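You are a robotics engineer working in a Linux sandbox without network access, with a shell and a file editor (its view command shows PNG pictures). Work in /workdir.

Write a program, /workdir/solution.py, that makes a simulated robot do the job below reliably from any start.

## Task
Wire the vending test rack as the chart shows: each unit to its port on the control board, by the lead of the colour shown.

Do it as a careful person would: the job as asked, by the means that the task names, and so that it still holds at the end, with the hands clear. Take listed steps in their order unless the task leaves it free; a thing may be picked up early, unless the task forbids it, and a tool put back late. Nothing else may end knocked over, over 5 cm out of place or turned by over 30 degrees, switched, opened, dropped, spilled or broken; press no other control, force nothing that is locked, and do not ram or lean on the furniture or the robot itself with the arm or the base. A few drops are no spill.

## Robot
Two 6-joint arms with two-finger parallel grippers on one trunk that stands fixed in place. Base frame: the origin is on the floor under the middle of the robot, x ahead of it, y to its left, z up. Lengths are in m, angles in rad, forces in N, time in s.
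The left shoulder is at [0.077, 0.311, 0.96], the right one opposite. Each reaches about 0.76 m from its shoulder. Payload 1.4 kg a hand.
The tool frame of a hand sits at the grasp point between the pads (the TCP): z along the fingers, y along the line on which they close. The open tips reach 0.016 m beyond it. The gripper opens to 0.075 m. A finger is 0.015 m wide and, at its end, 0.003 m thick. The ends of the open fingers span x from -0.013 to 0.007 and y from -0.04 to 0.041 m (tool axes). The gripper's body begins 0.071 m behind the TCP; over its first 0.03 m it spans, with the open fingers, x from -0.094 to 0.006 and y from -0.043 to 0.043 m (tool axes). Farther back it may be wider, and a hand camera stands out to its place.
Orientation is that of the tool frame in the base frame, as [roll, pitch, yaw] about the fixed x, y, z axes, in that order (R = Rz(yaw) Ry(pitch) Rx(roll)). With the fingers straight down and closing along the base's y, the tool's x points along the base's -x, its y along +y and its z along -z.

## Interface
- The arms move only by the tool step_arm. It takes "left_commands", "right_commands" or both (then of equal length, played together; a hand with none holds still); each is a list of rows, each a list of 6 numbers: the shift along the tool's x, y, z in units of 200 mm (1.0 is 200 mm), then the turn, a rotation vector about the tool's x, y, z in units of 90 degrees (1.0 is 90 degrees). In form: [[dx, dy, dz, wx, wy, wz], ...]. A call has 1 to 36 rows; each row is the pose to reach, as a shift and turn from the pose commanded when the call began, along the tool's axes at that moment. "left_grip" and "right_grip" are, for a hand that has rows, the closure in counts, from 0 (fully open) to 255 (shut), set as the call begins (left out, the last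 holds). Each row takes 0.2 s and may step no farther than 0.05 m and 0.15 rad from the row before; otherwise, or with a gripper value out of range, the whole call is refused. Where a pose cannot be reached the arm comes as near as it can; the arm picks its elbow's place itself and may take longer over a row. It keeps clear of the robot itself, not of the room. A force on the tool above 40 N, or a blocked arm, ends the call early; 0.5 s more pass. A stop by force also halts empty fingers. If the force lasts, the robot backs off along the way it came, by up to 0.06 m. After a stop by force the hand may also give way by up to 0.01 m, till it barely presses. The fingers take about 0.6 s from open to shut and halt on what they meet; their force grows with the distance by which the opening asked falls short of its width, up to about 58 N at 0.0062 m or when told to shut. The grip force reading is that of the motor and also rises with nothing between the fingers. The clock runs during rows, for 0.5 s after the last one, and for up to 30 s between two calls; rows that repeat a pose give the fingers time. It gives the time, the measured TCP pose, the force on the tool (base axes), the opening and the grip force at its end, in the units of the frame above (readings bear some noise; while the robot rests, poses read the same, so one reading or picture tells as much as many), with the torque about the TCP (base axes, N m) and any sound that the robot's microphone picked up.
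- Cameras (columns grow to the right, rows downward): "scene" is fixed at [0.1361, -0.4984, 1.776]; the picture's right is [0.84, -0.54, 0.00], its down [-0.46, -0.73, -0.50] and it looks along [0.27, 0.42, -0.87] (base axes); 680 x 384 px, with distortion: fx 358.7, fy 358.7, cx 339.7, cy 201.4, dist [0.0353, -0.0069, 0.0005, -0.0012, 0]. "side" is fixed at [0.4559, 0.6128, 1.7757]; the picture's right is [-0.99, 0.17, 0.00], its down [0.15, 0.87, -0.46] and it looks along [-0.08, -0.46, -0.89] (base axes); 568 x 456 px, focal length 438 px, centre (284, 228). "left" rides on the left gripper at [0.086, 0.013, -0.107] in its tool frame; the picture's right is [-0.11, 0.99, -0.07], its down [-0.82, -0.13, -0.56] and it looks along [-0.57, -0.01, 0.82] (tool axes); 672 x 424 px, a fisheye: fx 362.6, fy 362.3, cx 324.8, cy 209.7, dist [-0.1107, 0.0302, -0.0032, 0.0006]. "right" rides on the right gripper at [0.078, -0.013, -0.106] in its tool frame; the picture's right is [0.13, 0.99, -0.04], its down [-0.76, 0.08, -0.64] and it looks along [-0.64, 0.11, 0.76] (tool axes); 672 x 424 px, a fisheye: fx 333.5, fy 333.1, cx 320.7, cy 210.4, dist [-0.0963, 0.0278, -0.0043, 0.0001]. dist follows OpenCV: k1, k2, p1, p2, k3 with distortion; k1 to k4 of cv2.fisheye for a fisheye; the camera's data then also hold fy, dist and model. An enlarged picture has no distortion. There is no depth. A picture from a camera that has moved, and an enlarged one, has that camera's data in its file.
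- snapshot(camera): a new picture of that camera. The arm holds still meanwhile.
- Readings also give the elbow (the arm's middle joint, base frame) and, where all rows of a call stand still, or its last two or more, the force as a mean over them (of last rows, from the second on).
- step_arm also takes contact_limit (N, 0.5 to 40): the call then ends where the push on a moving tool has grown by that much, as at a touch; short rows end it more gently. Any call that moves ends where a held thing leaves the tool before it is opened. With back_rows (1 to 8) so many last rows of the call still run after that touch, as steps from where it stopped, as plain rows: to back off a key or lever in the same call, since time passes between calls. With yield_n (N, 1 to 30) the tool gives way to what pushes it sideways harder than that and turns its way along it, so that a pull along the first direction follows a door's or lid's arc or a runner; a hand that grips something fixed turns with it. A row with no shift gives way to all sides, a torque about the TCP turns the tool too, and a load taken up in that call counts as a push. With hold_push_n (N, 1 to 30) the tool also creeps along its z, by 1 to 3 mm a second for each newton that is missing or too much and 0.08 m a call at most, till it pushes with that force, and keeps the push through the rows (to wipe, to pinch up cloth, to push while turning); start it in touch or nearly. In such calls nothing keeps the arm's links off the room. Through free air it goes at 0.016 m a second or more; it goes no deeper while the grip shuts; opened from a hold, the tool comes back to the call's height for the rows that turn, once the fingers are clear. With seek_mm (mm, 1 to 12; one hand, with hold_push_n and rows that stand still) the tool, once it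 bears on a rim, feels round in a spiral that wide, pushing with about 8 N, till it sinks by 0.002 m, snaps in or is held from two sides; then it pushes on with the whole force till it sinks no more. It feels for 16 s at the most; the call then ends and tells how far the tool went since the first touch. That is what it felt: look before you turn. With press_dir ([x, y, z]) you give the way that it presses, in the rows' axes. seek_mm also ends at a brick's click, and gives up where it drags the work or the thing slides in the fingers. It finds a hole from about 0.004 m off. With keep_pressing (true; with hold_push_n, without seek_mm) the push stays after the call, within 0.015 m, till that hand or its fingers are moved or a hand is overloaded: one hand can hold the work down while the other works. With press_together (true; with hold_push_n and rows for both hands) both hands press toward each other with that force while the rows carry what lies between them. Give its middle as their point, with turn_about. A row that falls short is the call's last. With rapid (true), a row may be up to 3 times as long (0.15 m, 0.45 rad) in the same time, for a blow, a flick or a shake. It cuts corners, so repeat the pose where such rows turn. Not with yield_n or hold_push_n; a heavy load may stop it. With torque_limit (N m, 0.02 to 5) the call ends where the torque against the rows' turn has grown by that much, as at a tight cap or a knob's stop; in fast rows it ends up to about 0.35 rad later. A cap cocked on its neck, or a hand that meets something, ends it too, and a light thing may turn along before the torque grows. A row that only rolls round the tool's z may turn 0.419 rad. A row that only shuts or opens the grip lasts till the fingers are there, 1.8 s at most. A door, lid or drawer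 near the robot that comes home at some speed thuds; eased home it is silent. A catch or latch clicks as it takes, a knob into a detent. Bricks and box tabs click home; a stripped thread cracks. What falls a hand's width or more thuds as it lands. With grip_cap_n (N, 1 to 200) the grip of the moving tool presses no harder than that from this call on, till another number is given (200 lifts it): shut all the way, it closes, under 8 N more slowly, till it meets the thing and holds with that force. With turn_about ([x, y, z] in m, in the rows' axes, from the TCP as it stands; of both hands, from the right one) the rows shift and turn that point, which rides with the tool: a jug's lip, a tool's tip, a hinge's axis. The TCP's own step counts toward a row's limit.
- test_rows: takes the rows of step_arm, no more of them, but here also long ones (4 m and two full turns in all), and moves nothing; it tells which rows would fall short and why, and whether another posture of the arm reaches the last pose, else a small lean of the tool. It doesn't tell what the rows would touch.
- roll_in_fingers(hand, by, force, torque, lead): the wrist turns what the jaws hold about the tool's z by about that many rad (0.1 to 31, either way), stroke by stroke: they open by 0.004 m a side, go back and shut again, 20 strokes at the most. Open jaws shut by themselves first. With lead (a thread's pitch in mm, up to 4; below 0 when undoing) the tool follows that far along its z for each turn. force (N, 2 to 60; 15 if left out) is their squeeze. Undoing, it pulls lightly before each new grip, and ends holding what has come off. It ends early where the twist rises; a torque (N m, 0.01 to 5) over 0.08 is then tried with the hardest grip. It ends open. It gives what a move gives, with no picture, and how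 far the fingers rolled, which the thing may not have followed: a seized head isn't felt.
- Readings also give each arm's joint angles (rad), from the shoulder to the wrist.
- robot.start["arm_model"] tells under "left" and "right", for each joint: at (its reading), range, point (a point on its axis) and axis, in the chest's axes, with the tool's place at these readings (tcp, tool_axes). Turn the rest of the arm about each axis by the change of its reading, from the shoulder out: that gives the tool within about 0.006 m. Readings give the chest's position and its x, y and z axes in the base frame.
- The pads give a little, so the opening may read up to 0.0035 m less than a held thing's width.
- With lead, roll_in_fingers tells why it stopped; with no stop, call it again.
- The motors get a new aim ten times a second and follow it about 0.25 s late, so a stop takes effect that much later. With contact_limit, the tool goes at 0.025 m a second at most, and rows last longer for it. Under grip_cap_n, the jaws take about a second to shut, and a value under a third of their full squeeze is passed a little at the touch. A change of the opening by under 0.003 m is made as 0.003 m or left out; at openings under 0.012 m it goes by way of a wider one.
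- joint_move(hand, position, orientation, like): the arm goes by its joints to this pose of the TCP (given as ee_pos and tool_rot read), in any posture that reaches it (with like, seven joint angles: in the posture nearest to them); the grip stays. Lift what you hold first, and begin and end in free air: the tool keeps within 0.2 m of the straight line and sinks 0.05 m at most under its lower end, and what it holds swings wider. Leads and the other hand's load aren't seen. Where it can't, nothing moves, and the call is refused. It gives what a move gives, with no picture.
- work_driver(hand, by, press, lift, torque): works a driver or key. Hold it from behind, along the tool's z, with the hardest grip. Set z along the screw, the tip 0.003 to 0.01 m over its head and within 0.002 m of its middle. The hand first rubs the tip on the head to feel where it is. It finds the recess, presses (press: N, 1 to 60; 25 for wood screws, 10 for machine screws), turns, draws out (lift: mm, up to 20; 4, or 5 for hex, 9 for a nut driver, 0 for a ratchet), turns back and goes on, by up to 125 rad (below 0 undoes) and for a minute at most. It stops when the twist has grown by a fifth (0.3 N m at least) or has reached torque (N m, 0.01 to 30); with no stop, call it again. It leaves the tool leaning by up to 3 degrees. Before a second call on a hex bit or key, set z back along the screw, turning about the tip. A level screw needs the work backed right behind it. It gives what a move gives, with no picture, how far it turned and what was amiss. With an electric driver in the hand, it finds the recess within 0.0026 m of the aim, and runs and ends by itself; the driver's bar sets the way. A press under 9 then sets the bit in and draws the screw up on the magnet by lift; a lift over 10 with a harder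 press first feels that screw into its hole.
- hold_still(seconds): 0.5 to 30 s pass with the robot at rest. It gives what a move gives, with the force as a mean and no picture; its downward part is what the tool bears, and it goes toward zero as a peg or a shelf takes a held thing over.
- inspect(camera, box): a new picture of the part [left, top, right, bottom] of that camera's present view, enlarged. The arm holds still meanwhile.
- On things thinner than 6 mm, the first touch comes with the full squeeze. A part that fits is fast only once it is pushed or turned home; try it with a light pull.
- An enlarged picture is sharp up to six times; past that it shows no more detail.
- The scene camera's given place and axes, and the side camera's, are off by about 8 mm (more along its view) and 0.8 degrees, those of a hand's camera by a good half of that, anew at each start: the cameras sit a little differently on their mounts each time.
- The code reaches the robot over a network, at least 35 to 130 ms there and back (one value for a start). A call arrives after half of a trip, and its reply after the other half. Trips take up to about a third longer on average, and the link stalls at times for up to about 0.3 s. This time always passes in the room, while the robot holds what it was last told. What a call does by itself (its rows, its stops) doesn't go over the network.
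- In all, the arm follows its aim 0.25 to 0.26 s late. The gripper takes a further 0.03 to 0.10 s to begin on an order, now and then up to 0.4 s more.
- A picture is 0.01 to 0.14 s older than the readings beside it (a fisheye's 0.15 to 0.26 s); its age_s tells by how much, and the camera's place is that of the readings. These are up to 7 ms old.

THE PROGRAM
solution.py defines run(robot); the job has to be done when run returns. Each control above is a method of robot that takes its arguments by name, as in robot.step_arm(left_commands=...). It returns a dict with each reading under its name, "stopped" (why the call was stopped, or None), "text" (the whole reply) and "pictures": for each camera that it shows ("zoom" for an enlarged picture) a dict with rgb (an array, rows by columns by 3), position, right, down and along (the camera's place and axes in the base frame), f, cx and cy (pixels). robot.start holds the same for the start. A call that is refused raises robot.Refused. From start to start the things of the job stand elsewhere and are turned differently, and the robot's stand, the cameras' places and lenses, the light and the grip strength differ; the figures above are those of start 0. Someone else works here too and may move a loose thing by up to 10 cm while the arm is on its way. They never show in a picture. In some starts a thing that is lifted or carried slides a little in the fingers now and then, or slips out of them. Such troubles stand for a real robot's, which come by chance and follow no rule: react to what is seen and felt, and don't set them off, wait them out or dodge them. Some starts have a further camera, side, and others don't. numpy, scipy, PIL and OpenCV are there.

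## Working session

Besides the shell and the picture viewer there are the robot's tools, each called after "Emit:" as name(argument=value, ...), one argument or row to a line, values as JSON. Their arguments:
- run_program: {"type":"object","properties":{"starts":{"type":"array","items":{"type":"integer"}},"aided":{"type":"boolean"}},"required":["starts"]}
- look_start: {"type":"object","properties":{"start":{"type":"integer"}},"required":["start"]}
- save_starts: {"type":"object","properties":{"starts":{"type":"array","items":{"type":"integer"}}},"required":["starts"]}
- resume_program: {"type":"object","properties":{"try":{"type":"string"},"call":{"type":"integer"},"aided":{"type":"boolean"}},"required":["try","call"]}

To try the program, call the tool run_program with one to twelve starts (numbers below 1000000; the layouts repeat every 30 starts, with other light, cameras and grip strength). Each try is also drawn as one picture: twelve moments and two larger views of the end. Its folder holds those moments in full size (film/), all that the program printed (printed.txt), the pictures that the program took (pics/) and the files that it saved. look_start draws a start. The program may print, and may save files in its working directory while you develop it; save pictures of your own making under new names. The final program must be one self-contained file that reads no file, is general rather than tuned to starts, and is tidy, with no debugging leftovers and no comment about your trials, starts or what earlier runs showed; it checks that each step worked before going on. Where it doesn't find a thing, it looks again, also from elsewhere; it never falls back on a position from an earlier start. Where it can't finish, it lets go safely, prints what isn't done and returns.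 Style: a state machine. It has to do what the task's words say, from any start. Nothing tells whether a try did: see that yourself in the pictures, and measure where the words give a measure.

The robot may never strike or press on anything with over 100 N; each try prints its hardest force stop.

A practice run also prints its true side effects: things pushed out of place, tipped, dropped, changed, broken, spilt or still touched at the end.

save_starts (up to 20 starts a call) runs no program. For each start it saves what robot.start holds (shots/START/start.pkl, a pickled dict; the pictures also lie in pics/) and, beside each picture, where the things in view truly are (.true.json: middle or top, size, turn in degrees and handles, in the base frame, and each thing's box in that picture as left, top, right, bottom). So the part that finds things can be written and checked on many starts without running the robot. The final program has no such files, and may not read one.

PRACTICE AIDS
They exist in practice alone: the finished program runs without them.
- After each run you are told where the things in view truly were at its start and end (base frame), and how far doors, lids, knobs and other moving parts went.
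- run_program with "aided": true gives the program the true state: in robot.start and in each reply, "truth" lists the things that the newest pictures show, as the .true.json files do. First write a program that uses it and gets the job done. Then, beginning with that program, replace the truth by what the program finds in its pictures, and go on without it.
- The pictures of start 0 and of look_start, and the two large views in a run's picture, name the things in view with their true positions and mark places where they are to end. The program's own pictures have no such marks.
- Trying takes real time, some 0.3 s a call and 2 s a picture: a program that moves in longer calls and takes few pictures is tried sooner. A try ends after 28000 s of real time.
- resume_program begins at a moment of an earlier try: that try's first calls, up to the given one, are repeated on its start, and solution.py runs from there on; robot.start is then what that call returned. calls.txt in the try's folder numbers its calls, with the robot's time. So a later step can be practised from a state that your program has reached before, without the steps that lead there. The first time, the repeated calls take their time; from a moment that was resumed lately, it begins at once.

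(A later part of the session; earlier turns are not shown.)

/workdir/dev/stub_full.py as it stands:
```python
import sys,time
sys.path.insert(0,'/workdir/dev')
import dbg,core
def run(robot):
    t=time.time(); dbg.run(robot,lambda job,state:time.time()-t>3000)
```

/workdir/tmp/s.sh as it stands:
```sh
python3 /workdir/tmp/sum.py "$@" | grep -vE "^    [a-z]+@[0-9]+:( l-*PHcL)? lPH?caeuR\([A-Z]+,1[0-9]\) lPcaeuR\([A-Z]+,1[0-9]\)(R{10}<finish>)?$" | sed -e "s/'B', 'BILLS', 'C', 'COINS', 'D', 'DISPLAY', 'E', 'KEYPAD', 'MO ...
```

Emit:
run_program(
  starts=[373,374,375,376,377,378,379,380,381,382,383,384],
)

```text
start 373: the program ran to its end; ended at 665 s after 575 calls; force stops 0; side effects: none; picture: runs/073_start373/film.png
truly, at the start (base frame, m): yellow lead middle [0.63, 0.371, 0.739]; yellow plug middle [0.724, 0.424, 0.743], turned -80.0 degrees; yellow plug middle [0.736, 0.355, 0.743], turned -80.0 degrees; blue lead middle [0.33, 0.099, 0.739]; blue plug middle [0.411, 0.135, 0.743], turned -90.0 degrees; blue plug middle [0.411, 0.065, 0.743], turned -90.0 degrees; green lead middle [0.335, -0.109, 0.739]; green plug middle [0.416, -0.073, 0.743], turned -89.0 degrees; green plug middle [0.417, -0.143, 0.743], turned -89.0 degrees; white lead middle [0.548, -0.301, 0.739]; white plug middle [0.659, -0.275, 0.743], turned -95.0 degrees; white plug middle [0.653, -0.345, 0.743], turned -95.0 degrees; red lead middle [0.638, -0.484, 0.739]; red plug middle [0.719, -0.395, 0.743], turned -59.0 degrees; red plug middle [0.755, -0.454, 0.743], turned -59.0 degrees; vending test rack middle [0.525, 0.037, 0.799], turned -88.0 degrees
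truly, at the end (base frame, m): yellow lead middle [0.385, 0.205, 0.758]; yellow plug middle [0.471, 0.305, 0.781], turned -88.0 degrees; yellow plug middle [0.473, 0.105, 0.781], turned -91.0 degrees; blue lead middle [0.391, 0.179, 0.771]; blue plug middle [0.472, 0.215, 0.781], turned -89.0 degrees; blue plug middle [0.472, 0.146, 0.781], turned -89.0 degrees; green lead middle [0.392, -0.053, 0.771]; green plug middle [0.473, -0.018, 0.781], turned -90.0 degrees; green plug middle [0.473, -0.088, 0.781], turned -90.0 degrees; white lead middle [0.386, -0.052, 0.759]; white plug middle [0.471, 0.063, 0.781], turned -89.0 degrees; white plug middle [0.473, -0.169, 0.781], turned -91.0 degrees; red lead middle [0.378, -0.107, 0.765]; red plug middle [0.471, 0.022, 0.781], turned -89.0 degrees; red plug middle [0.473, -0.241, 0.781], turned -90.0 degrees

start 374: the program ran to its end; ended at 647 s after 593 calls; force stops 0; side effects: none; picture: runs/073_start374/film.png
truly, at the start (base frame, m): yellow lead middle [0.502, 0.372, 0.745]; yellow plug middle [0.577, 0.45, 0.749], turned -62.0 degrees; yellow plug middle [0.609, 0.388, 0.749], turned -62.0 degrees; blue lead middle [0.328, 0.125, 0.745]; blue plug middle [0.408, 0.161, 0.749], turned -89.0 degrees; blue plug middle [0.409, 0.091, 0.749], turned -89.0 degrees; green lead middle [0.329, -0.066, 0.745]; green plug middle [0.409, -0.027, 0.749], turned -87.0 degrees; green plug middle [0.412, -0.097, 0.749], turned -87.0 degrees; white lead middle [0.618, -0.308, 0.745]; white plug middle [0.731, -0.302, 0.749], turned -105.0 degrees; white plug middle [0.713, -0.369, 0.749], turned -105.0 degrees; red lead middle [0.556, -0.517, 0.736]; red plug middle [0.65, -0.446, 0.749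], turned -68.0 degrees; red plug middle [0.677, -0.51, 0.749], turned -68.0 degrees; vending test rack middle [0.521, 0.016, 0.805], turned -92.0 degrees
truly, at the end (base frame, m): yellow lead middle [0.379, 0.182, 0.765]; yellow plug middle [0.469, 0.283, 0.787], turned -89.0 degrees; yellow plug middle [0.463, 0.084, 0.787], turned -94.0 degrees; blue lead middle [0.386, 0.161, 0.777]; blue plug middle [0.467, 0.194, 0.787], turned -92.0 degrees; blue plug middle [0.465, 0.124, 0.787], turned -91.0 degrees; green lead middle [0.379, -0.073, 0.776]; green plug middle [0.461, -0.04, 0.787], turned -92.0 degrees; green plug middle [0.459, -0.11, 0.787], turned -91.0 degrees; white lead middle [0.37, -0.071, 0.763]; white plug middle [0.461, 0.042, 0.787], turned -90.0 degrees; white plug middle [0.455, -0.191, 0.787], turned -93.0 degrees; red lead middle [0.365, -0.127, 0.765]; red plug middle [0.46, 0.001, 0.787], turned -91.0 degrees; red plug middle [0.453, -0.263, 0.787], turned -92.0 degrees

start 375: the program ran to its end; ended at 607 s after 568 calls; force stops 0; side effects: none; picture: runs/073_start375/film.png
truly, at the start (base frame, m): yellow lead middle [0.562, 0.346, 0.746]; yellow plug middle [0.628, 0.431, 0.751], turned -57.0 degrees; yellow plug middle [0.666, 0.373, 0.751], turned -57.0 degrees; blue lead middle [0.312, 0.168, 0.747]; blue plug middle [0.398, 0.189, 0.751], turned -100.0 degrees; blue plug middle [0.386, 0.12, 0.751], turned -100.0 degrees; green lead middle [0.331, -0.028, 0.747]; green plug middle [0.419, -0.023, 0.751], turned -110.0 degrees; green plug middle [0.396, -0.089, 0.751], turned -110.0 degrees; white lead middle [0.627, -0.281, 0.748]; white plug middle [0.73, -0.312, 0.751], turned -98.0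 degrees; red lead middle [0.594, -0.343, 0.746]; red plug middle [0.713, -0.364, 0.751], turned -117.0 degrees; red plug middle [0.682, -0.427, 0.751], turned -117.0 degrees; vending test rack middle [0.521, 0.058, 0.807], turned -83.0 degrees; wiring chart middle [0.704, 0.046, 0.877], turned -86.0 degrees
truly, at the end (base frame, m): yellow lead middle [0.355, 0.207, 0.765]; yellow plug middle [0.43, 0.315, 0.788], turned -82.0 degrees; yellow plug middle [0.453, 0.116, 0.789], turned -85.0 degrees; blue lead middle [0.365, 0.181, 0.778]; blue plug middle [0.44, 0.226, 0.788], turned -83.0 degrees; blue plug middle [0.449, 0.156, 0.788], turned -83.0 degrees; green lead middle [0.392, -0.05, 0.778]; green plug middle [0.468, -0.006, 0.788], turned -84.0 degrees; green plug middle [0.476, -0.076, 0.788], turned -83.0 degrees; white lead middle [0.384, -0.055, 0.765]; white plug middle [0.457, 0.075, 0.788], turned -82.0 degrees; white plug middle [0.485, -0.156, 0.788], turned -84.0 degrees; red lead middle [0.385, -0.108, 0.767]; red plug middle [0.461, 0.034, 0.788], turned -82.0 degrees; red plug middle [0.494, -0.228, 0.789], turned -83.0 degrees

start 376: the program ran to its end; ended at 602 s after 547 calls; force stops 0; side effects: none; picture: runs/073_start376/film.png
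truly, at the start (base frame, m): yellow lead middle [0.501, 0.358, 0.733]; yellow plug middle [0.6, 0.404, 0.737], turned -84.0 degrees; yellow plug middle [0.607, 0.334, 0.737], turned -84.0 degrees; blue lead middle [0.338, 0.074, 0.733]; blue plug middle [0.422, 0.102, 0.737], turned -95.0 degrees; blue plug middle [0.416, 0.032, 0.737], turned -95.0 degrees; green lead middle [0.321, -0.118, 0.733]; green plug middle [0.404, -0.085, 0.737], turned -92.0 degrees; green plug middle [0.402, -0.155, 0.737], turned -92.0 degrees; white lead middle [0.567, -0.352, 0.733]; white plug middle [0.67, -0.304, 0.737], turned -83.0 degrees; white plug middle [0.679, -0.373, 0.737], turned -83.0 degrees; red lead middle [0.569, -0.536, 0.733]; red plug middle [0.686, -0.503, 0.737], turned -91.0 degrees; red plug middle [0.684, -0.573, 0.737], turned -91.0 degrees
truly, at the end (base frame, m): yellow lead middle [0.385, 0.164, 0.753]; yellow plug middle [0.482, 0.254, 0.775], turned -95.0 degrees; yellow plug middle [0.461, 0.055, 0.775], turned -97.0 degrees; blue lead middle [0.389, 0.138, 0.765]; blue plug middle [0.473, 0.165, 0.775], turned -96.0 degrees; blue plug middle [0.465, 0.095, 0.775], turned -96.0 degrees; green lead middle [0.365, -0.094, 0.764]; green plug middle [0.449, -0.068, 0.775], turned -96.0 degrees; green plug middle [0.442, -0.138, 0.775], turned -96.0 degrees; white lead middle [0.356, -0.093, 0.75]; white plug middle [0.455, 0.013, 0.775], turned -95.0 degrees; white plug middle [0.431, -0.218, 0.775], turned -97.0 degrees; red lead middle [0.346, -0.148, 0.754]; red plug middle [0.451, -0.027, 0.775], turned -95.0 degrees; red plug middle [0.424, -0.29, 0.775], turned -96.0 degrees

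start 377: the program ran to its end; ended at 607 s after 547 calls; force stops 0; side effects: none; picture: runs/073_start377/film.png
truly, at the start (base frame, m): yellow lead middle [0.489, 0.336, 0.75]; yellow plug middle [0.589, 0.376, 0.754], turned -87.0 degrees; yellow plug middle [0.593, 0.306, 0.754], turned -87.0 degrees; blue lead middle [0.38, 0.121, 0.75]; blue plug middle [0.467, 0.135, 0.754], turned -104.0 degrees; blue plug middle [0.45, 0.067, 0.754], turned -104.0 degrees; green lead middle [0.343, -0.187, 0.75]; green plug middle [0.428, -0.161, 0.754], turned -97.0 degrees; green plug middle [0.42, -0.231, 0.754], turned -97.0 degrees; white lead middle [0.609, -0.44, 0.75]; white plug middle [0.686, -0.356, 0.754], turned -61.0 degrees; white plug middle [0.72, -0.418, 0.754], turned -61.0 degrees; red lead middle [0.52, -0.539, 0.75]; red plug middle [0.64, -0.527, 0.754], turned -101.0 degrees; red plug middle [0.627, -0.595, 0.754], turned -101.0 degrees; vending test rack middle [0.566, -0.048, 0.81], turned -92.0 degrees
truly, at the end (base frame, m): yellow lead middle [0.424, 0.125, 0.769]; yellow plug middle [0.515, 0.221, 0.792], turned -90.0 degrees; yellow plug middle [0.507, 0.021, 0.792], turned -93.0 degrees; blue lead middle [0.43, 0.099, 0.782]; blue plug middle [0.511, 0.132, 0.792], turned -92.0 degrees; blue plug middle [0.509, 0.062, 0.792], turned -92.0 degrees; green lead middle [0.42, -0.134, 0.782]; green plug middle [0.501, -0.102, 0.792], turned -92.0 degrees; green plug middle [0.5, -0.172, 0.792], turned -92.0 degrees; white lead middle [0.41, -0.133, 0.769]; white plug middle [0.504, -0.021, 0.792], turned -91.0 degrees; white plug middle [0.494, -0.253, 0.792], turned -93.0 degrees; red lead middle [0.405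, -0.189, 0.77]; red plug middle [0.502, -0.062, 0.792], turned -91.0 degrees; red plug middle [0.492, -0.325, 0.792], turned -92.0 degrees

start 378: the program ran to its end; ended at 604 s after 571 calls; force stops 0; side effects: none; picture: runs/073_start378/film.png
truly, at the start (base frame, m): yellow lead middle [0.607, 0.38, 0.748]; yellow plug middle [0.702, 0.402, 0.752], turned -84.0 degrees; yellow plug middle [0.71, 0.333, 0.752], turned -84.0 degrees; blue lead middle [0.37, 0.15, 0.748]; blue plug middle [0.454, 0.175, 0.752], turned -97.0 degrees; blue plug middle [0.446, 0.106, 0.752], turned -97.0 degrees; green lead middle [0.34, -0.096, 0.748]; green plug middle [0.422, -0.063, 0.752], turned -91.0 degrees; green plug middle [0.42, -0.133, 0.752], turned -91.0 degrees; white lead middle [0.497, -0.342, 0.748]; white plug middle [0.61, -0.326, 0.752], turned -100.0 degrees; white plug middle [0.597, -0.395, 0.752], turned -100.0 degrees; red lead middle [0.569, -0.485, 0.748]; red plug middle [0.675, -0.427, 0.752], turned -78.0 degrees; red plug middle [0.689, -0.496, 0.752], turned -78.0 degrees
truly, at the end (base frame, m): yellow lead middle [0.422, 0.238, 0.773]; yellow plug middle [0.521, 0.315, 0.79], turned -97.0 degrees; yellow plug middle [0.492, 0.117, 0.79], turned -100.0 degrees; blue lead middle [0.424, 0.204, 0.775]; blue plug middle [0.507, 0.227, 0.79], turned -99.0 degrees; blue plug middle [0.498, 0.157, 0.79], turned -99.0 degrees; green lead middle [0.389, -0.028, 0.78]; green plug middle [0.474, -0.005, 0.79], turned -98.0 degrees; green plug middle [0.463, -0.074, 0.79], turned -98.0 degrees; white lead middle [0.379, -0.026, 0.767]; white plug middle [0.484, 0.076, 0.79], turned -98.0 degrees; white plug middle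 [0.45, -0.154, 0.79], turned -99.0 degrees; red lead middle [0.367, -0.081, 0.768]; red plug middle [0.478, 0.036, 0.79], turned -98.0 degrees; red plug middle [0.439, -0.225, 0.79], turned -98.0 degrees

start 379: the program ran to its end; ended at 658 s after 618 calls; force stops 0; side effects: none; picture: runs/073_start379/film.png
truly, at the start (base frame, m): yellow lead middle [0.642, 0.433, 0.742]; yellow plug middle [0.748, 0.412, 0.746], turned -120.0 degrees; yellow plug middle [0.713, 0.351, 0.746], turned -120.0 degrees; blue lead middle [0.346, 0.09, 0.742]; blue plug middle [0.429, 0.121, 0.746], turned -93.0 degrees; blue plug middle [0.425, 0.051, 0.746], turned -93.0 degrees; green lead middle [0.329, -0.065, 0.742]; green plug middle [0.4, -0.012, 0.746], turned -76.0 degrees; green plug middle [0.417, -0.08, 0.746], turned -76.0 degrees; white lead middle [0.45, -0.413, 0.742]; white plug middle [0.533, -0.336, 0.746], turned -65.0 degrees; white plug middle [0.563, -0.399, 0.746], turned -65.0 degrees; red lead middle [0.588, -0.501, 0.742]; red plug middle [0.709, -0.499, 0.746], turned -106.0 degrees; red plug middle [0.69, -0.566, 0.746], turned -106.0 degrees
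truly, at the end (base frame, m): yellow lead middle [0.395, 0.194, 0.761]; yellow plug middle [0.489, 0.287, 0.784], turned -93.0 degrees; yellow plug middle [0.473, 0.088, 0.784], turned -95.0 degrees; blue lead middle [0.398, 0.169, 0.774]; blue plug middle [0.481, 0.198, 0.784], turned -94.0 degrees; blue plug middle [0.476, 0.128, 0.784], turned -94.0 degrees; green lead middle [0.38, -0.064, 0.773]; green plug middle [0.463, -0.035, 0.784], turned -95.0 degrees; green plug middle [0.458, -0.105, 0.784], turned -94.0 degrees; white lead middle [0.371, -0.063, 0.76]; white plug middle [0.468, 0.046, 0.784], turned -93.0 degrees; white plug middle [0.449, -0.185, 0.784], turned -95.0 degrees; red lead middle [0.363, -0.119, 0.762]; red plug middle [0.465, 0.005, 0.784], turned -94.0 degrees; red plug middle [0.445, -0.258, 0.784], turned -94.0 degrees

start 380: the program ran to its end; ended at 556 s after 513 calls; force stops 0; side effects: none; picture: runs/073_start380/film.png
truly, at the start (base frame, m): yellow lead middle [0.567, 0.451, 0.738]; yellow plug middle [0.631, 0.518, 0.742], turned -45.0 degrees; yellow plug middle [0.68, 0.468, 0.742], turned -45.0 degrees; blue lead middle [0.311, 0.152, 0.738]; blue plug middle [0.39, 0.192, 0.742], turned -87.0 degrees; blue plug middle [0.394, 0.122, 0.742], turned -87.0 degrees; green lead middle [0.328, -0.042, 0.738]; green plug middle [0.413, -0.019, 0.742], turned -99.0 degrees; green plug middle [0.403, -0.088, 0.742], turned -99.0 degrees; white lead middle [0.588, -0.239, 0.738]; white plug middle [0.696, -0.188, 0.742], turned -96.0 degrees; white plug middle [0.689, -0.257, 0.742], turned -96.0 degrees; red lead middle [0.577, -0.395, 0.737]; red plug middle [0.693, -0.361, 0.742], turned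 -91.0 degrees; red plug middle [0.692, -0.431, 0.742], turned -91.0 degrees; vending test rack middle [0.512, 0.1, 0.797], turned -87.0 degrees
truly, at the end (base frame, m): yellow lead middle [0.356, 0.269, 0.757]; yellow plug middle [0.436, 0.363, 0.78], turned -86.0 degrees; yellow plug middle [0.446, 0.163, 0.78], turned -89.0 degrees; blue lead middle [0.362, 0.234, 0.77]; blue plug middle [0.441, 0.273, 0.78], turned -87.0 degrees; blue plug middle [0.444, 0.204, 0.78], turned -87.0 degrees; green lead middle [0.373, 0.001, 0.769]; green plug middle [0.453, 0.04, 0.78], turned -87.0 degrees; green plug middle [0.455, -0.03, 0.78], turned -87.0 degrees; white lead middle [0.366, -0.006, 0.756]; white plug middle [0.447, 0.121, 0.78], turned -86.0 degrees; white plug middle [0.459, -0.111, 0.78], turned -88.0 degrees; red lead middle [0.364, -0.055, 0.758]; red plug middle [0.449, 0.08, 0.78], turned -86.0 degrees; red plug middle [0.463, -0.183, 0.78], turned -87.0 degrees

start 381: the program ran to its end; ended at 672 s after 594 calls; force stops 0; side effects: none; picture: runs/073_start381/film.png
truly, at the start (base frame, m): yellow lead middle [0.577, 0.395, 0.747]; yellow plug middle [0.677, 0.434, 0.752], turned -88.0 degrees; yellow plug middle [0.68, 0.364, 0.752], turned -88.0 degrees; blue lead middle [0.373, 0.077, 0.748]; blue plug middle [0.457, 0.106, 0.752], turned -94.0 degrees; blue plug middle [0.451, 0.036, 0.752], turned -94.0 degrees; green lead middle [0.379, -0.048, 0.748]; green plug middle [0.463, -0.019, 0.752], turned -94.0 degrees; green plug middle [0.457, -0.089, 0.752], turned -94.0 degrees; white lead middle [0.623, -0.291, 0.747]; white plug middle [0.737, -0.253, 0.752], turned -103.0 degrees; white plug middle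 [0.72, -0.321, 0.752], turned -103.0 degrees; red lead middle [0.645, -0.505, 0.739]; red plug middle [0.706, -0.402, 0.752], turned -47.0 degrees; red plug middle [0.754, -0.453, 0.752], turned -47.0 degrees
truly, at the end (base frame, m): yellow lead middle [0.407, 0.199, 0.764]; yellow plug middle [0.48, 0.307, 0.79], turned -84.0 degrees; yellow plug middle [0.499, 0.108, 0.79], turned -85.0 degrees; blue lead middle [0.412, 0.175, 0.779]; blue plug middle [0.489, 0.218, 0.789], turned -85.0 degrees; blue plug middle [0.496, 0.148, 0.789], turned -85.0 degrees; green lead middle [0.434, -0.057, 0.779]; green plug middle [0.511, -0.015, 0.789], turned -85.0 degrees; green plug middle [0.518, -0.085, 0.789], turned -85.0 degrees; white lead middle [0.427, -0.066, 0.767]; white plug middle [0.502, 0.066, 0.789], turned -84.0 degrees; white plug middle [0.523, -0.165, 0.789], turned -86.0 degrees; red lead middle [0.426, -0.114, 0.767]; red plug middle [0.505, 0.025, 0.789], turned -84.0 degrees; red plug middle [0.529, -0.237, 0.79], turned -84.0 degrees

start 382: the program ran to its end; ended at 692 s after 608 calls; force stops 0; side effects: none; picture: runs/073_start382/film.png
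truly, at the start (base frame, m): yellow lead middle [0.624, 0.243, 0.739]; yellow plug middle [0.683, 0.241, 0.743], turned -68.0 degrees; yellow plug middle [0.71, 0.176, 0.743], turned -68.0 degrees; blue lead middle [0.358, 0.069, 0.739]; blue plug middle [0.445, 0.088, 0.743], turned -101.0 degrees; blue plug middle [0.432, 0.02, 0.743], turned -101.0 degrees; green lead middle [0.337, -0.135, 0.739]; green plug middle [0.422, -0.109, 0.743], turned -96.0 degrees; green plug middle [0.414, -0.179, 0.743], turned -96.0 degrees; white lead middle [0.523, -0.426, 0.739]; white plug middle [0.624, -0.367, 0.743], turned -93.0 degrees; white plug middle [0.62, -0.437, 0.743], turned -93.0 degrees; red lead middle [0.588, -0.512, 0.739]; red plug middle [0.708, -0.526, 0.743], turned -114.0 degrees; red plug middle [0.68, -0.59, 0.743], turned -114.0 degrees
truly, at the end (base frame, m): yellow lead middle [0.434, 0.349, 0.569]; yellow plug middle [0.421, 0.346, 0.75], turned -61.0 degrees; yellow plug middle [0.443, 0.33, 0.392], turned 107.0 degrees; blue lead middle [0.408, 0.08, 0.771]; blue plug middle [0.49, 0.11, 0.781], turned -93.0 degrees; blue plug middle [0.486, 0.041, 0.781], turned -94.0 degrees; green lead middle [0.395, -0.154, 0.771]; green plug middle [0.478, -0.123, 0.781], turned -93.0 degrees; green plug middle [0.473, -0.193, 0.781], turned -92.0 degrees; white lead middle [0.392, -0.165, 0.76]; white plug middle [0.48, -0.042, 0.781], turned -92.0 degrees; white plug middle [0.469, -0.274, 0.781], turned -94.0 degrees; red lead middle [0.379, -0.21, 0.76]; red plug middle [0.478, -0.083, 0.781], turned -92.0 degrees; red plug middle [0.464, -0.346, 0.782], turned -93.0 degrees
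Not done: the yellow lead is not home in B.
Not done: the yellow lead is not home in COINS.

start 383: the program ran to its end; ended at 887 s after 872 calls; force stops 0; side effects: none; picture: runs/073_start383/film.png
truly, at the start (base frame, m): yellow lead middle [0.556, 0.321, 0.748]; yellow plug middle [0.629, 0.372, 0.753], turned -53.0 degrees; yellow plug middle [0.671, 0.316, 0.753], turned -53.0 degrees; blue lead middle [0.367, 0.07, 0.749]; blue plug middle [0.445, 0.111, 0.753], turned -86.0 degrees; blue plug middle [0.45, 0.042, 0.753], turned -85.0 degrees; green lead middle [0.382, -0.145, 0.749]; green plug middle [0.459, -0.102, 0.753], turned -84.0 degrees; green plug middle [0.467, -0.171, 0.753], turned -84.0 degrees; white lead middle [0.662, -0.331, 0.748]; white plug middle [0.764, -0.266, 0.753], turned -102.0 degrees; white plug middle [0.749, -0.334, 0.753], turned -102.0 degrees; red lead middle [0.681, -0.505, 0.748]; red plug middle [0.785, -0.444, 0.753], turned -77.0 degrees; red plug middle [0.802, -0.512, 0.753], turned -77.0 degrees
truly, at the end (base frame, m): yellow lead middle [0.446, 0.165, 0.773]; yellow plug middle [0.537, 0.25, 0.79], turned -91.0 degrees; yellow plug middle [0.527, 0.05, 0.79], turned -94.0 degrees; blue lead middle [0.452, 0.131, 0.774]; blue plug middle [0.533, 0.161, 0.79], turned -93.0 degrees; blue plug middle [0.529, 0.091, 0.79], turned -94.0 degrees; green lead middle [0.439, -0.104, 0.78]; green plug middle [0.521, -0.073, 0.79], turned -93.0 degrees; green plug middle [0.518, -0.143, 0.79], turned -93.0 degrees; white lead middle [0.433, -0.115, 0.767]; white plug middle [0.523, 0.008, 0.79], turned -92.0 degrees; white plug middle [0.512, -0.224, 0.79], turned -94.0 degrees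; red lead middle [0.423, -0.158, 0.767]; red plug middle [0.521, -0.033, 0.79], turned -92.0 degrees; red plug middle [0.507, -0.296, 0.791], turned -93.0 degrees

start 384: the program ran to its end; ended at 647 s after 587 calls; force stops 0; side effects: none; picture: runs/073_start384/film.png
truly, at the start (base frame, m): yellow lead middle [0.535, 0.379, 0.75]; yellow plug middle [0.605, 0.462, 0.755], turned -59.0 degrees; yellow plug middle [0.641, 0.402, 0.755], turned -59.0 degrees; blue lead middle [0.333, 0.138, 0.751]; blue plug middle [0.405, 0.19, 0.755], turned -78.0 degrees; blue plug middle [0.419, 0.121, 0.755], turned -78.0 degrees; green lead middle [0.34, -0.069, 0.751]; green plug middle [0.426, -0.046, 0.755], turned -99.0 degrees; green plug middle [0.416, -0.115, 0.755], turned -99.0 degrees; white lead middle [0.607, -0.353, 0.752]; white plug middle [0.706, -0.292, 0.755], turned -77.0 degrees; white plug middle [0.716, -0.358, 0.755], turned -73.0 degrees; red lead middle [0.628, -0.439, 0.752]; red plug middle [0.748, -0.437, 0.755], turned -105.0 degrees; red plug middle [0.73, -0.504, 0.755], turned -105.0 degrees
truly, at the end (base frame, m): yellow lead middle [0.387, 0.194, 0.767]; yellow plug middle [0.46, 0.306, 0.792], turned -83.0 degrees; yellow plug middle [0.479, 0.106, 0.793], turned -85.0 degrees; blue lead middle [0.391, 0.174, 0.782]; blue plug middle [0.468, 0.217, 0.792], turned -85.0 degrees; blue plug middle [0.475, 0.147, 0.792], turned -85.0 degrees; green lead middle [0.415, -0.059, 0.782]; green plug middle [0.492, -0.017, 0.792], turned -85.0 degrees; green plug middle [0.498, -0.086, 0.792], turned -84.0 degrees; white lead middle [0.405, -0.06, 0.769]; white plug middle [0.482, 0.065, 0.792], turned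 -83.0 degrees; white plug middle [0.505, -0.167, 0.792], turned -85.0 degrees; red lead middle [0.407, -0.116, 0.771]; red plug middle [0.486, 0.024, 0.793], turned -84.0 degrees; red plug middle [0.512, -0.239, 0.793], turned -84.0 degrees
```

```bash
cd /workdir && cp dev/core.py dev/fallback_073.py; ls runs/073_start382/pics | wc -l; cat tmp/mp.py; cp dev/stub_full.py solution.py
```

```text
414
import sys,glob;sys.path.insert(0,'/workdir/dev')
from harness import *
d=sys.argv[1];lo,hi=map(int,sys.argv[2].split('-'));sz=int(sys.argv[3]) if len(sys.argv)>3 else 200
calls=[l.split() for l in open(f'/workdir/runs/{d}/calls.txt')]
ins=[(int(c[0]),c[1]) for c in calls if c[-1]=='inspect']
fs=sorted(glob.glob(f'/workdir/runs/{d}/pics/*_zoom.png'),key=lambda f:int(f.split('/')[-1].split('_')[0]))
print(len(ins),len(fs))
sel=[(c,f) for c,f in zip(ins,fs) if lo<=c[0]<=hi]
ims=[cv2.resize(cv2.imread(f)[::-1,::-1,::-1],(sz,sz),interpolation=cv2.INTER_AREA) for c,f in sel]
montage(ims,1800//sz,'/workdir/tmp/m.png',labels=[f'{c[0]} {c[1]}' for c,f in sel]);print(len(sel))
```

View /workdir/runs/073_start382/film.png

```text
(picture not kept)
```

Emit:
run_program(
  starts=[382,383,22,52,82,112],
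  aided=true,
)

```text
start 382: the program ran to its end; ended at 694 s after 621 calls; force stops 0; side effects: none; picture: runs/074_start382/film.png
truly, at the start (base frame, m): yellow lead middle [0.624, 0.243, 0.739]; yellow plug middle [0.683, 0.241, 0.743], turned -68.0 degrees; yellow plug middle [0.71, 0.176, 0.743], turned -68.0 degrees; blue lead middle [0.358, 0.069, 0.739]; blue plug middle [0.445, 0.088, 0.743], turned -101.0 degrees; blue plug middle [0.432, 0.02, 0.743], turned -101.0 degrees; green lead middle [0.337, -0.135, 0.739]; green plug middle [0.422, -0.109, 0.743], turned -96.0 degrees; green plug middle [0.414, -0.179, 0.743], turned -96.0 degrees; white lead middle [0.523, -0.426, 0.739]; white plug middle [0.624, -0.367, 0.743], turned -93.0 degrees; white plug middle [0.62, -0.437, 0.743], turned -93.0 degrees; red lead middle [0.588, -0.512, 0.739]; red plug middle [0.708, -0.526, 0.743], turned -114.0 degrees; red plug middle [0.68, -0.59, 0.743], turned -114.0 degrees
truly, at the end (base frame, m): yellow lead middle [0.409, 0.12, 0.762]; yellow plug middle [0.494, 0.2, 0.781], turned -91.0 degrees; yellow plug middle [0.484, 0.0, 0.781], turned -93.0 degrees; blue lead middle [0.409, 0.08, 0.763]; blue plug middle [0.49, 0.11, 0.781], turned -93.0 degrees; blue plug middle [0.485, 0.041, 0.781], turned -93.0 degrees; green lead middle [0.396, -0.154, 0.771]; green plug middle [0.478, -0.123, 0.781], turned -93.0 degrees; green plug middle [0.475, -0.193, 0.781], turned -93.0 degrees; white lead middle [0.391, -0.165, 0.759]; white plug middle [0.48, -0.042, 0.781], turned -92.0 degrees; white plug middle [0.468, -0.274, 0.781], turned -94.0 degrees; red lead middle [0.379, -0.21, 0.76]; red plug middle [0.478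, -0.083, 0.781], turned -92.0 degrees; red plug middle [0.465, -0.346, 0.781], turned -93.0 degrees

start 383: the program ran to its end; ended at 635 s after 582 calls; force stops 0; side effects: none; picture: runs/074_start383/film.png
truly, at the start (base frame, m): yellow lead middle [0.556, 0.321, 0.748]; yellow plug middle [0.629, 0.372, 0.753], turned -53.0 degrees; yellow plug middle [0.671, 0.316, 0.753], turned -53.0 degrees; blue lead middle [0.367, 0.07, 0.749]; blue plug middle [0.445, 0.111, 0.753], turned -86.0 degrees; blue plug middle [0.45, 0.042, 0.753], turned -85.0 degrees; green lead middle [0.382, -0.145, 0.749]; green plug middle [0.459, -0.102, 0.753], turned -84.0 degrees; green plug middle [0.467, -0.171, 0.753], turned -84.0 degrees; white lead middle [0.662, -0.331, 0.748]; white plug middle [0.764, -0.266, 0.753], turned -102.0 degrees; white plug middle [0.749, -0.334, 0.753], turned -102.0 degrees; red lead middle [0.681, -0.505, 0.748]; red plug middle [0.785, -0.444, 0.753], turned -77.0 degrees; red plug middle [0.802, -0.512, 0.753], turned -77.0 degrees
truly, at the end (base frame, m): yellow lead middle [0.416, 0.155, 0.774]; yellow plug middle [0.5, 0.245, 0.79], turned -87.0 degrees; yellow plug middle [0.504, 0.044, 0.791], turned -90.0 degrees; blue lead middle [0.423, 0.12, 0.775]; blue plug middle [0.502, 0.155, 0.79], turned -89.0 degrees; blue plug middle [0.502, 0.085, 0.79], turned -90.0 degrees; green lead middle [0.426, -0.115, 0.78]; green plug middle [0.506, -0.079, 0.79], turned -89.0 degrees; green plug middle [0.507, -0.149, 0.79], turned -89.0 degrees; white lead middle [0.42, -0.126, 0.768]; white plug middle [0.503, 0.003, 0.79], turned -88.0 degrees; white plug middle [0.506, -0.229, 0.79], turned -90.0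 degrees; red lead middle [0.414, -0.171, 0.768]; red plug middle [0.503, -0.038, 0.791], turned -88.0 degrees; red plug middle [0.508, -0.302, 0.791], turned -89.0 degrees

start 22: the program ran to its end; ended at 692 s after 625 calls; force stops 0; side effects: none; picture: runs/074_start22/film.png
truly, at the start (base frame, m): yellow lead middle [0.624, 0.243, 0.744]; yellow plug middle [0.683, 0.241, 0.748], turned -68.0 degrees; yellow plug middle [0.71, 0.176, 0.748], turned -68.0 degrees; blue lead middle [0.358, 0.069, 0.744]; blue plug middle [0.445, 0.088, 0.748], turned -101.0 degrees; blue plug middle [0.432, 0.02, 0.748], turned -101.0 degrees; green lead middle [0.337, -0.135, 0.744]; green plug middle [0.422, -0.109, 0.748], turned -96.0 degrees; green plug middle [0.414, -0.179, 0.748], turned -96.0 degrees; white lead middle [0.523, -0.426, 0.744]; white plug middle [0.624, -0.367, 0.748], turned -93.0 degrees; white plug middle [0.62, -0.437, 0.748], turned -93.0 degrees; red lead middle [0.588, -0.512, 0.743]; red plug middle [0.708, -0.526, 0.748], turned -114.0 degrees; red plug middle [0.68, -0.59, 0.748], turned -114.0 degrees
truly, at the end (base frame, m): yellow lead middle [0.411, 0.121, 0.767]; yellow plug middle [0.494, 0.2, 0.786], turned -91.0 degrees; yellow plug middle [0.484, 0.0, 0.786], turned -93.0 degrees; blue lead middle [0.408, 0.08, 0.772]; blue plug middle [0.49, 0.111, 0.786], turned -93.0 degrees; blue plug middle [0.486, 0.04, 0.785], turned -93.0 degrees; green lead middle [0.396, -0.153, 0.775]; green plug middle [0.478, -0.123, 0.786], turned -93.0 degrees; green plug middle [0.474, -0.193, 0.786], turned -94.0 degrees; white lead middle [0.391, -0.165, 0.764]; white plug middle [0.48, -0.042, 0.785],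 turned -92.0 degrees; white plug middle [0.468, -0.274, 0.785], turned -94.0 degrees; red lead middle [0.38, -0.209, 0.763]; red plug middle [0.478, -0.083, 0.786], turned -92.0 degrees; red plug middle [0.465, -0.346, 0.786], turned -92.0 degrees

start 52: the program ran to its end; ended at 920 s after 790 calls; force stops 0; side effects: none; picture: runs/074_start52/film.png
truly, at the start (base frame, m): yellow lead middle [0.624, 0.243, 0.743]; yellow plug middle [0.683, 0.241, 0.747], turned -68.0 degrees; yellow plug middle [0.71, 0.176, 0.747], turned -68.0 degrees; blue lead middle [0.358, 0.069, 0.743]; blue plug middle [0.445, 0.088, 0.747], turned -101.0 degrees; blue plug middle [0.432, 0.02, 0.747], turned -101.0 degrees; green lead middle [0.337, -0.135, 0.743]; green plug middle [0.422, -0.109, 0.747], turned -96.0 degrees; green plug middle [0.414, -0.179, 0.747], turned -96.0 degrees; white lead middle [0.523, -0.426, 0.743]; white plug middle [0.624, -0.367, 0.747], turned -93.0 degrees; white plug middle [0.62, -0.437, 0.747], turned -93.0 degrees; red lead middle [0.588, -0.512, 0.742]; red plug middle [0.708, -0.526, 0.747], turned -114.0 degrees; red plug middle [0.68, -0.59, 0.747], turned -114.0 degrees
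truly, at the end (base frame, m): yellow lead middle [0.425, 0.125, 0.767]; yellow plug middle [0.51, 0.202, 0.785], turned -93.0 degrees; yellow plug middle [0.494, 0.002, 0.785], turned -95.0 degrees; blue lead middle [0.421, 0.084, 0.771]; blue plug middle [0.503, 0.112, 0.785], turned -95.0 degrees; blue plug middle [0.498, 0.043, 0.784], turned -95.0 degrees; green lead middle [0.456, -0.115, 0.783]; green plug middle [0.483, -0.121, 0.785], turned -94.0 degrees; green plug middle [0.479, -0.19, 0.785], turned -96.0 degrees; white lead middle [0.398, -0.158, 0.761]; white plug middle [0.49, -0.039, 0.784], turned -94.0 degrees; white plug middle [0.471, -0.271, 0.784], turned -96.0 degrees; red lead middle [0.383, -0.206, 0.763]; red plug middle [0.486, -0.08, 0.785], turned -94.0 degrees; red plug middle [0.465, -0.343, 0.785], turned -95.0 degrees

start 82: the program ran to its end; ended at 849 s after 734 calls; force stops 0; side effects: none; picture: runs/074_start82/film.png
truly, at the start (base frame, m): yellow lead middle [0.624, 0.243, 0.75]; yellow plug middle [0.683, 0.241, 0.755], turned -68.0 degrees; yellow plug middle [0.71, 0.176, 0.755], turned -68.0 degrees; blue lead middle [0.358, 0.069, 0.751]; blue plug middle [0.445, 0.088, 0.755], turned -101.0 degrees; blue plug middle [0.432, 0.02, 0.755], turned -101.0 degrees; green lead middle [0.337, -0.135, 0.751]; green plug middle [0.422, -0.109, 0.755], turned -96.0 degrees; green plug middle [0.414, -0.179, 0.755], turned -96.0 degrees; white lead middle [0.523, -0.426, 0.75]; white plug middle [0.624, -0.367, 0.755], turned -93.0 degrees; white plug middle [0.62, -0.437, 0.755], turned -93.0 degrees; red lead middle [0.588, -0.512, 0.75]; red plug middle [0.708, -0.526, 0.755], turned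 -114.0 degrees; red plug middle [0.68, -0.59, 0.755], turned -114.0 degrees
truly, at the end (base frame, m): yellow lead middle [0.408, 0.086, 0.785]; yellow plug middle [0.484, 0.0, 0.792], turned 86.0 degrees; yellow plug middle [0.494, 0.2, 0.792], turned 88.0 degrees; blue lead middle [0.408, 0.079, 0.779]; blue plug middle [0.489, 0.111, 0.792], turned -93.0 degrees; blue plug middle [0.486, 0.041, 0.792], turned -93.0 degrees; green lead middle [0.396, -0.157, 0.781]; green plug middle [0.478, -0.123, 0.792], turned -93.0 degrees; green plug middle [0.475, -0.193, 0.792], turned -92.0 degrees; white lead middle [0.392, -0.165, 0.771]; white plug middle [0.481, -0.042, 0.792], turned -92.0 degrees; white plug middle [0.469, -0.274, 0.792], turned -93.0 degrees; red lead middle [0.38, -0.209, 0.771]; red plug middle [0.478, -0.083, 0.793], turned -92.0 degrees; red plug middle [0.465, -0.346, 0.793], turned -93.0 degrees

start 112: the program ran to its end; ended at 1212 s after 1054 calls; force stops 0; side effects: none; picture: runs/074_start112/film.png
truly, at the start (base frame, m): yellow lead middle [0.624, 0.243, 0.742]; yellow plug middle [0.683, 0.241, 0.747], turned -68.0 degrees; yellow plug middle [0.71, 0.176, 0.747], turned -68.0 degrees; blue lead middle [0.358, 0.069, 0.743]; blue plug middle [0.445, 0.088, 0.747], turned -101.0 degrees; blue plug middle [0.432, 0.02, 0.747], turned -101.0 degrees; green lead middle [0.337, -0.135, 0.743]; green plug middle [0.422, -0.109, 0.747], turned -96.0 degrees; green plug middle [0.414, -0.179, 0.747], turned -96.0 degrees; white lead middle [0.523, -0.426, 0.742]; white plug middle [0.624, -0.367, 0.747], turned -93.0 degrees; white plug middle [0.62, -0.437, 0.747], turned -93.0 degrees; red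 lead middle [0.588, -0.512, 0.742]; red plug middle [0.708, -0.526, 0.747], turned -114.0 degrees; red plug middle [0.68, -0.59, 0.747], turned -114.0 degrees
truly, at the end (base frame, m): yellow lead middle [0.357, -0.011, 0.748]; yellow plug middle [0.441, 0.001, 0.748], turned -69.0 degrees; yellow plug middle [0.396, -0.128, 0.757], turned -113.0 degrees; blue lead middle [0.408, 0.078, 0.773]; blue plug middle [0.49, 0.11, 0.784], turned -93.0 degrees; blue plug middle [0.486, 0.04, 0.784], turned -93.0 degrees; green lead middle [0.4, -0.155, 0.762]; green plug middle [0.478, -0.123, 0.784], turned -93.0 degrees; green plug middle [0.475, -0.193, 0.784], turned -92.0 degrees; white lead middle [0.39, -0.165, 0.765]; white plug middle [0.481, -0.042, 0.784], turned -92.0 degrees; white plug middle [0.468, -0.274, 0.784], turned -94.0 degrees; red lead middle [0.379, -0.207, 0.765]; red plug middle [0.479, -0.082, 0.785], turned -92.0 degrees; red plug middle [0.465, -0.346, 0.784], turned -93.0 degrees
```

```bash
cd /workdir && sh tmp/s.sh 074 | sed -E 's/-{6,}/~/g' | cut -c1-700; python3 tmp/mp.py 073_start382 200-400 150
```

```text
074_start22 [624] t=689 rt=999 
    blue@45: lPcaeuR(KE,14) lPcaebaeuR(A,12)
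    yellow@213: l--PHcL lPHcL lPcaeuR(CO,16) lPW lPcaeuR(B,16)
    OK 10
074_start52 [789] t=917 rt=1371 
    yellow@190: l--PHcL lPW lPW lPHc?L lPcaeuR(CO,18)GuR(CO,-) lPW lPcaeuR(B,16)
    red@538: l-PHcL l---PcL lPcaeuR(MO,14) lPcababababaebabaXL lPcaeuR(D,14)RRRRRRRRRR<finish>
    OK 10
074_start82 [733] t=846 rt=1148 
    yellow@189: l--PHcL lPW lPW lPHcL lPc?a?XL lPcabaeuR(CO,14) lPcabaeuR(B,16)
    white@447: l-PW l-PHcL lPcaeuR(C,16) lPcaeuR(DI,14)
    red@577: l-----Ds lPHcaeuR(D,12) lPcaeuR(MO,12)RRRRRRRRRR<finish>
    OK 10
074_start112 [1053] t=1208 rt=1626 FINISH red KEYPAD 
    green@122: lPcaeuR(BI,16) lPcabaeuR(E,14)
    yellow@213: l--PHcL lPW lPHcL lPc?a?XL lPW lPW l lPHcL lPHcL l--PW l--PW l--PW l--Pcaba?XL lPW lPHc?a?XL l-PcL lPW
    red@931: lPHcaeuR(D,14) lPcaeuR(MO,16)RRRRRRRR<finish>
    END ['A', 'BILLS', 'C', 'D', 'DISPLAY', 'E', 'KEYPAD', 'MOTOR'] 8
074_start382 [620] t=690 rt=951 
    yellow@188: l--PHcL lPW lPW lPHcaeuR(B,16) lPcaeuR(CO,16)
    white@363: l-PHX!L lPHcaeuR(C,16) lPcaeuR(DI,12)
    OK 10
074_start383 [581] t=632 rt=872 
    white@306: l~Ds lPHcaeuR(C,16) lPcaeuR(DI,10)
    red@427: l~Ds lPHcaeuR(D,16) lPcaeuR(MO,12)RRRRRRRRRR<finish>
    OK 10
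203 203
62
```

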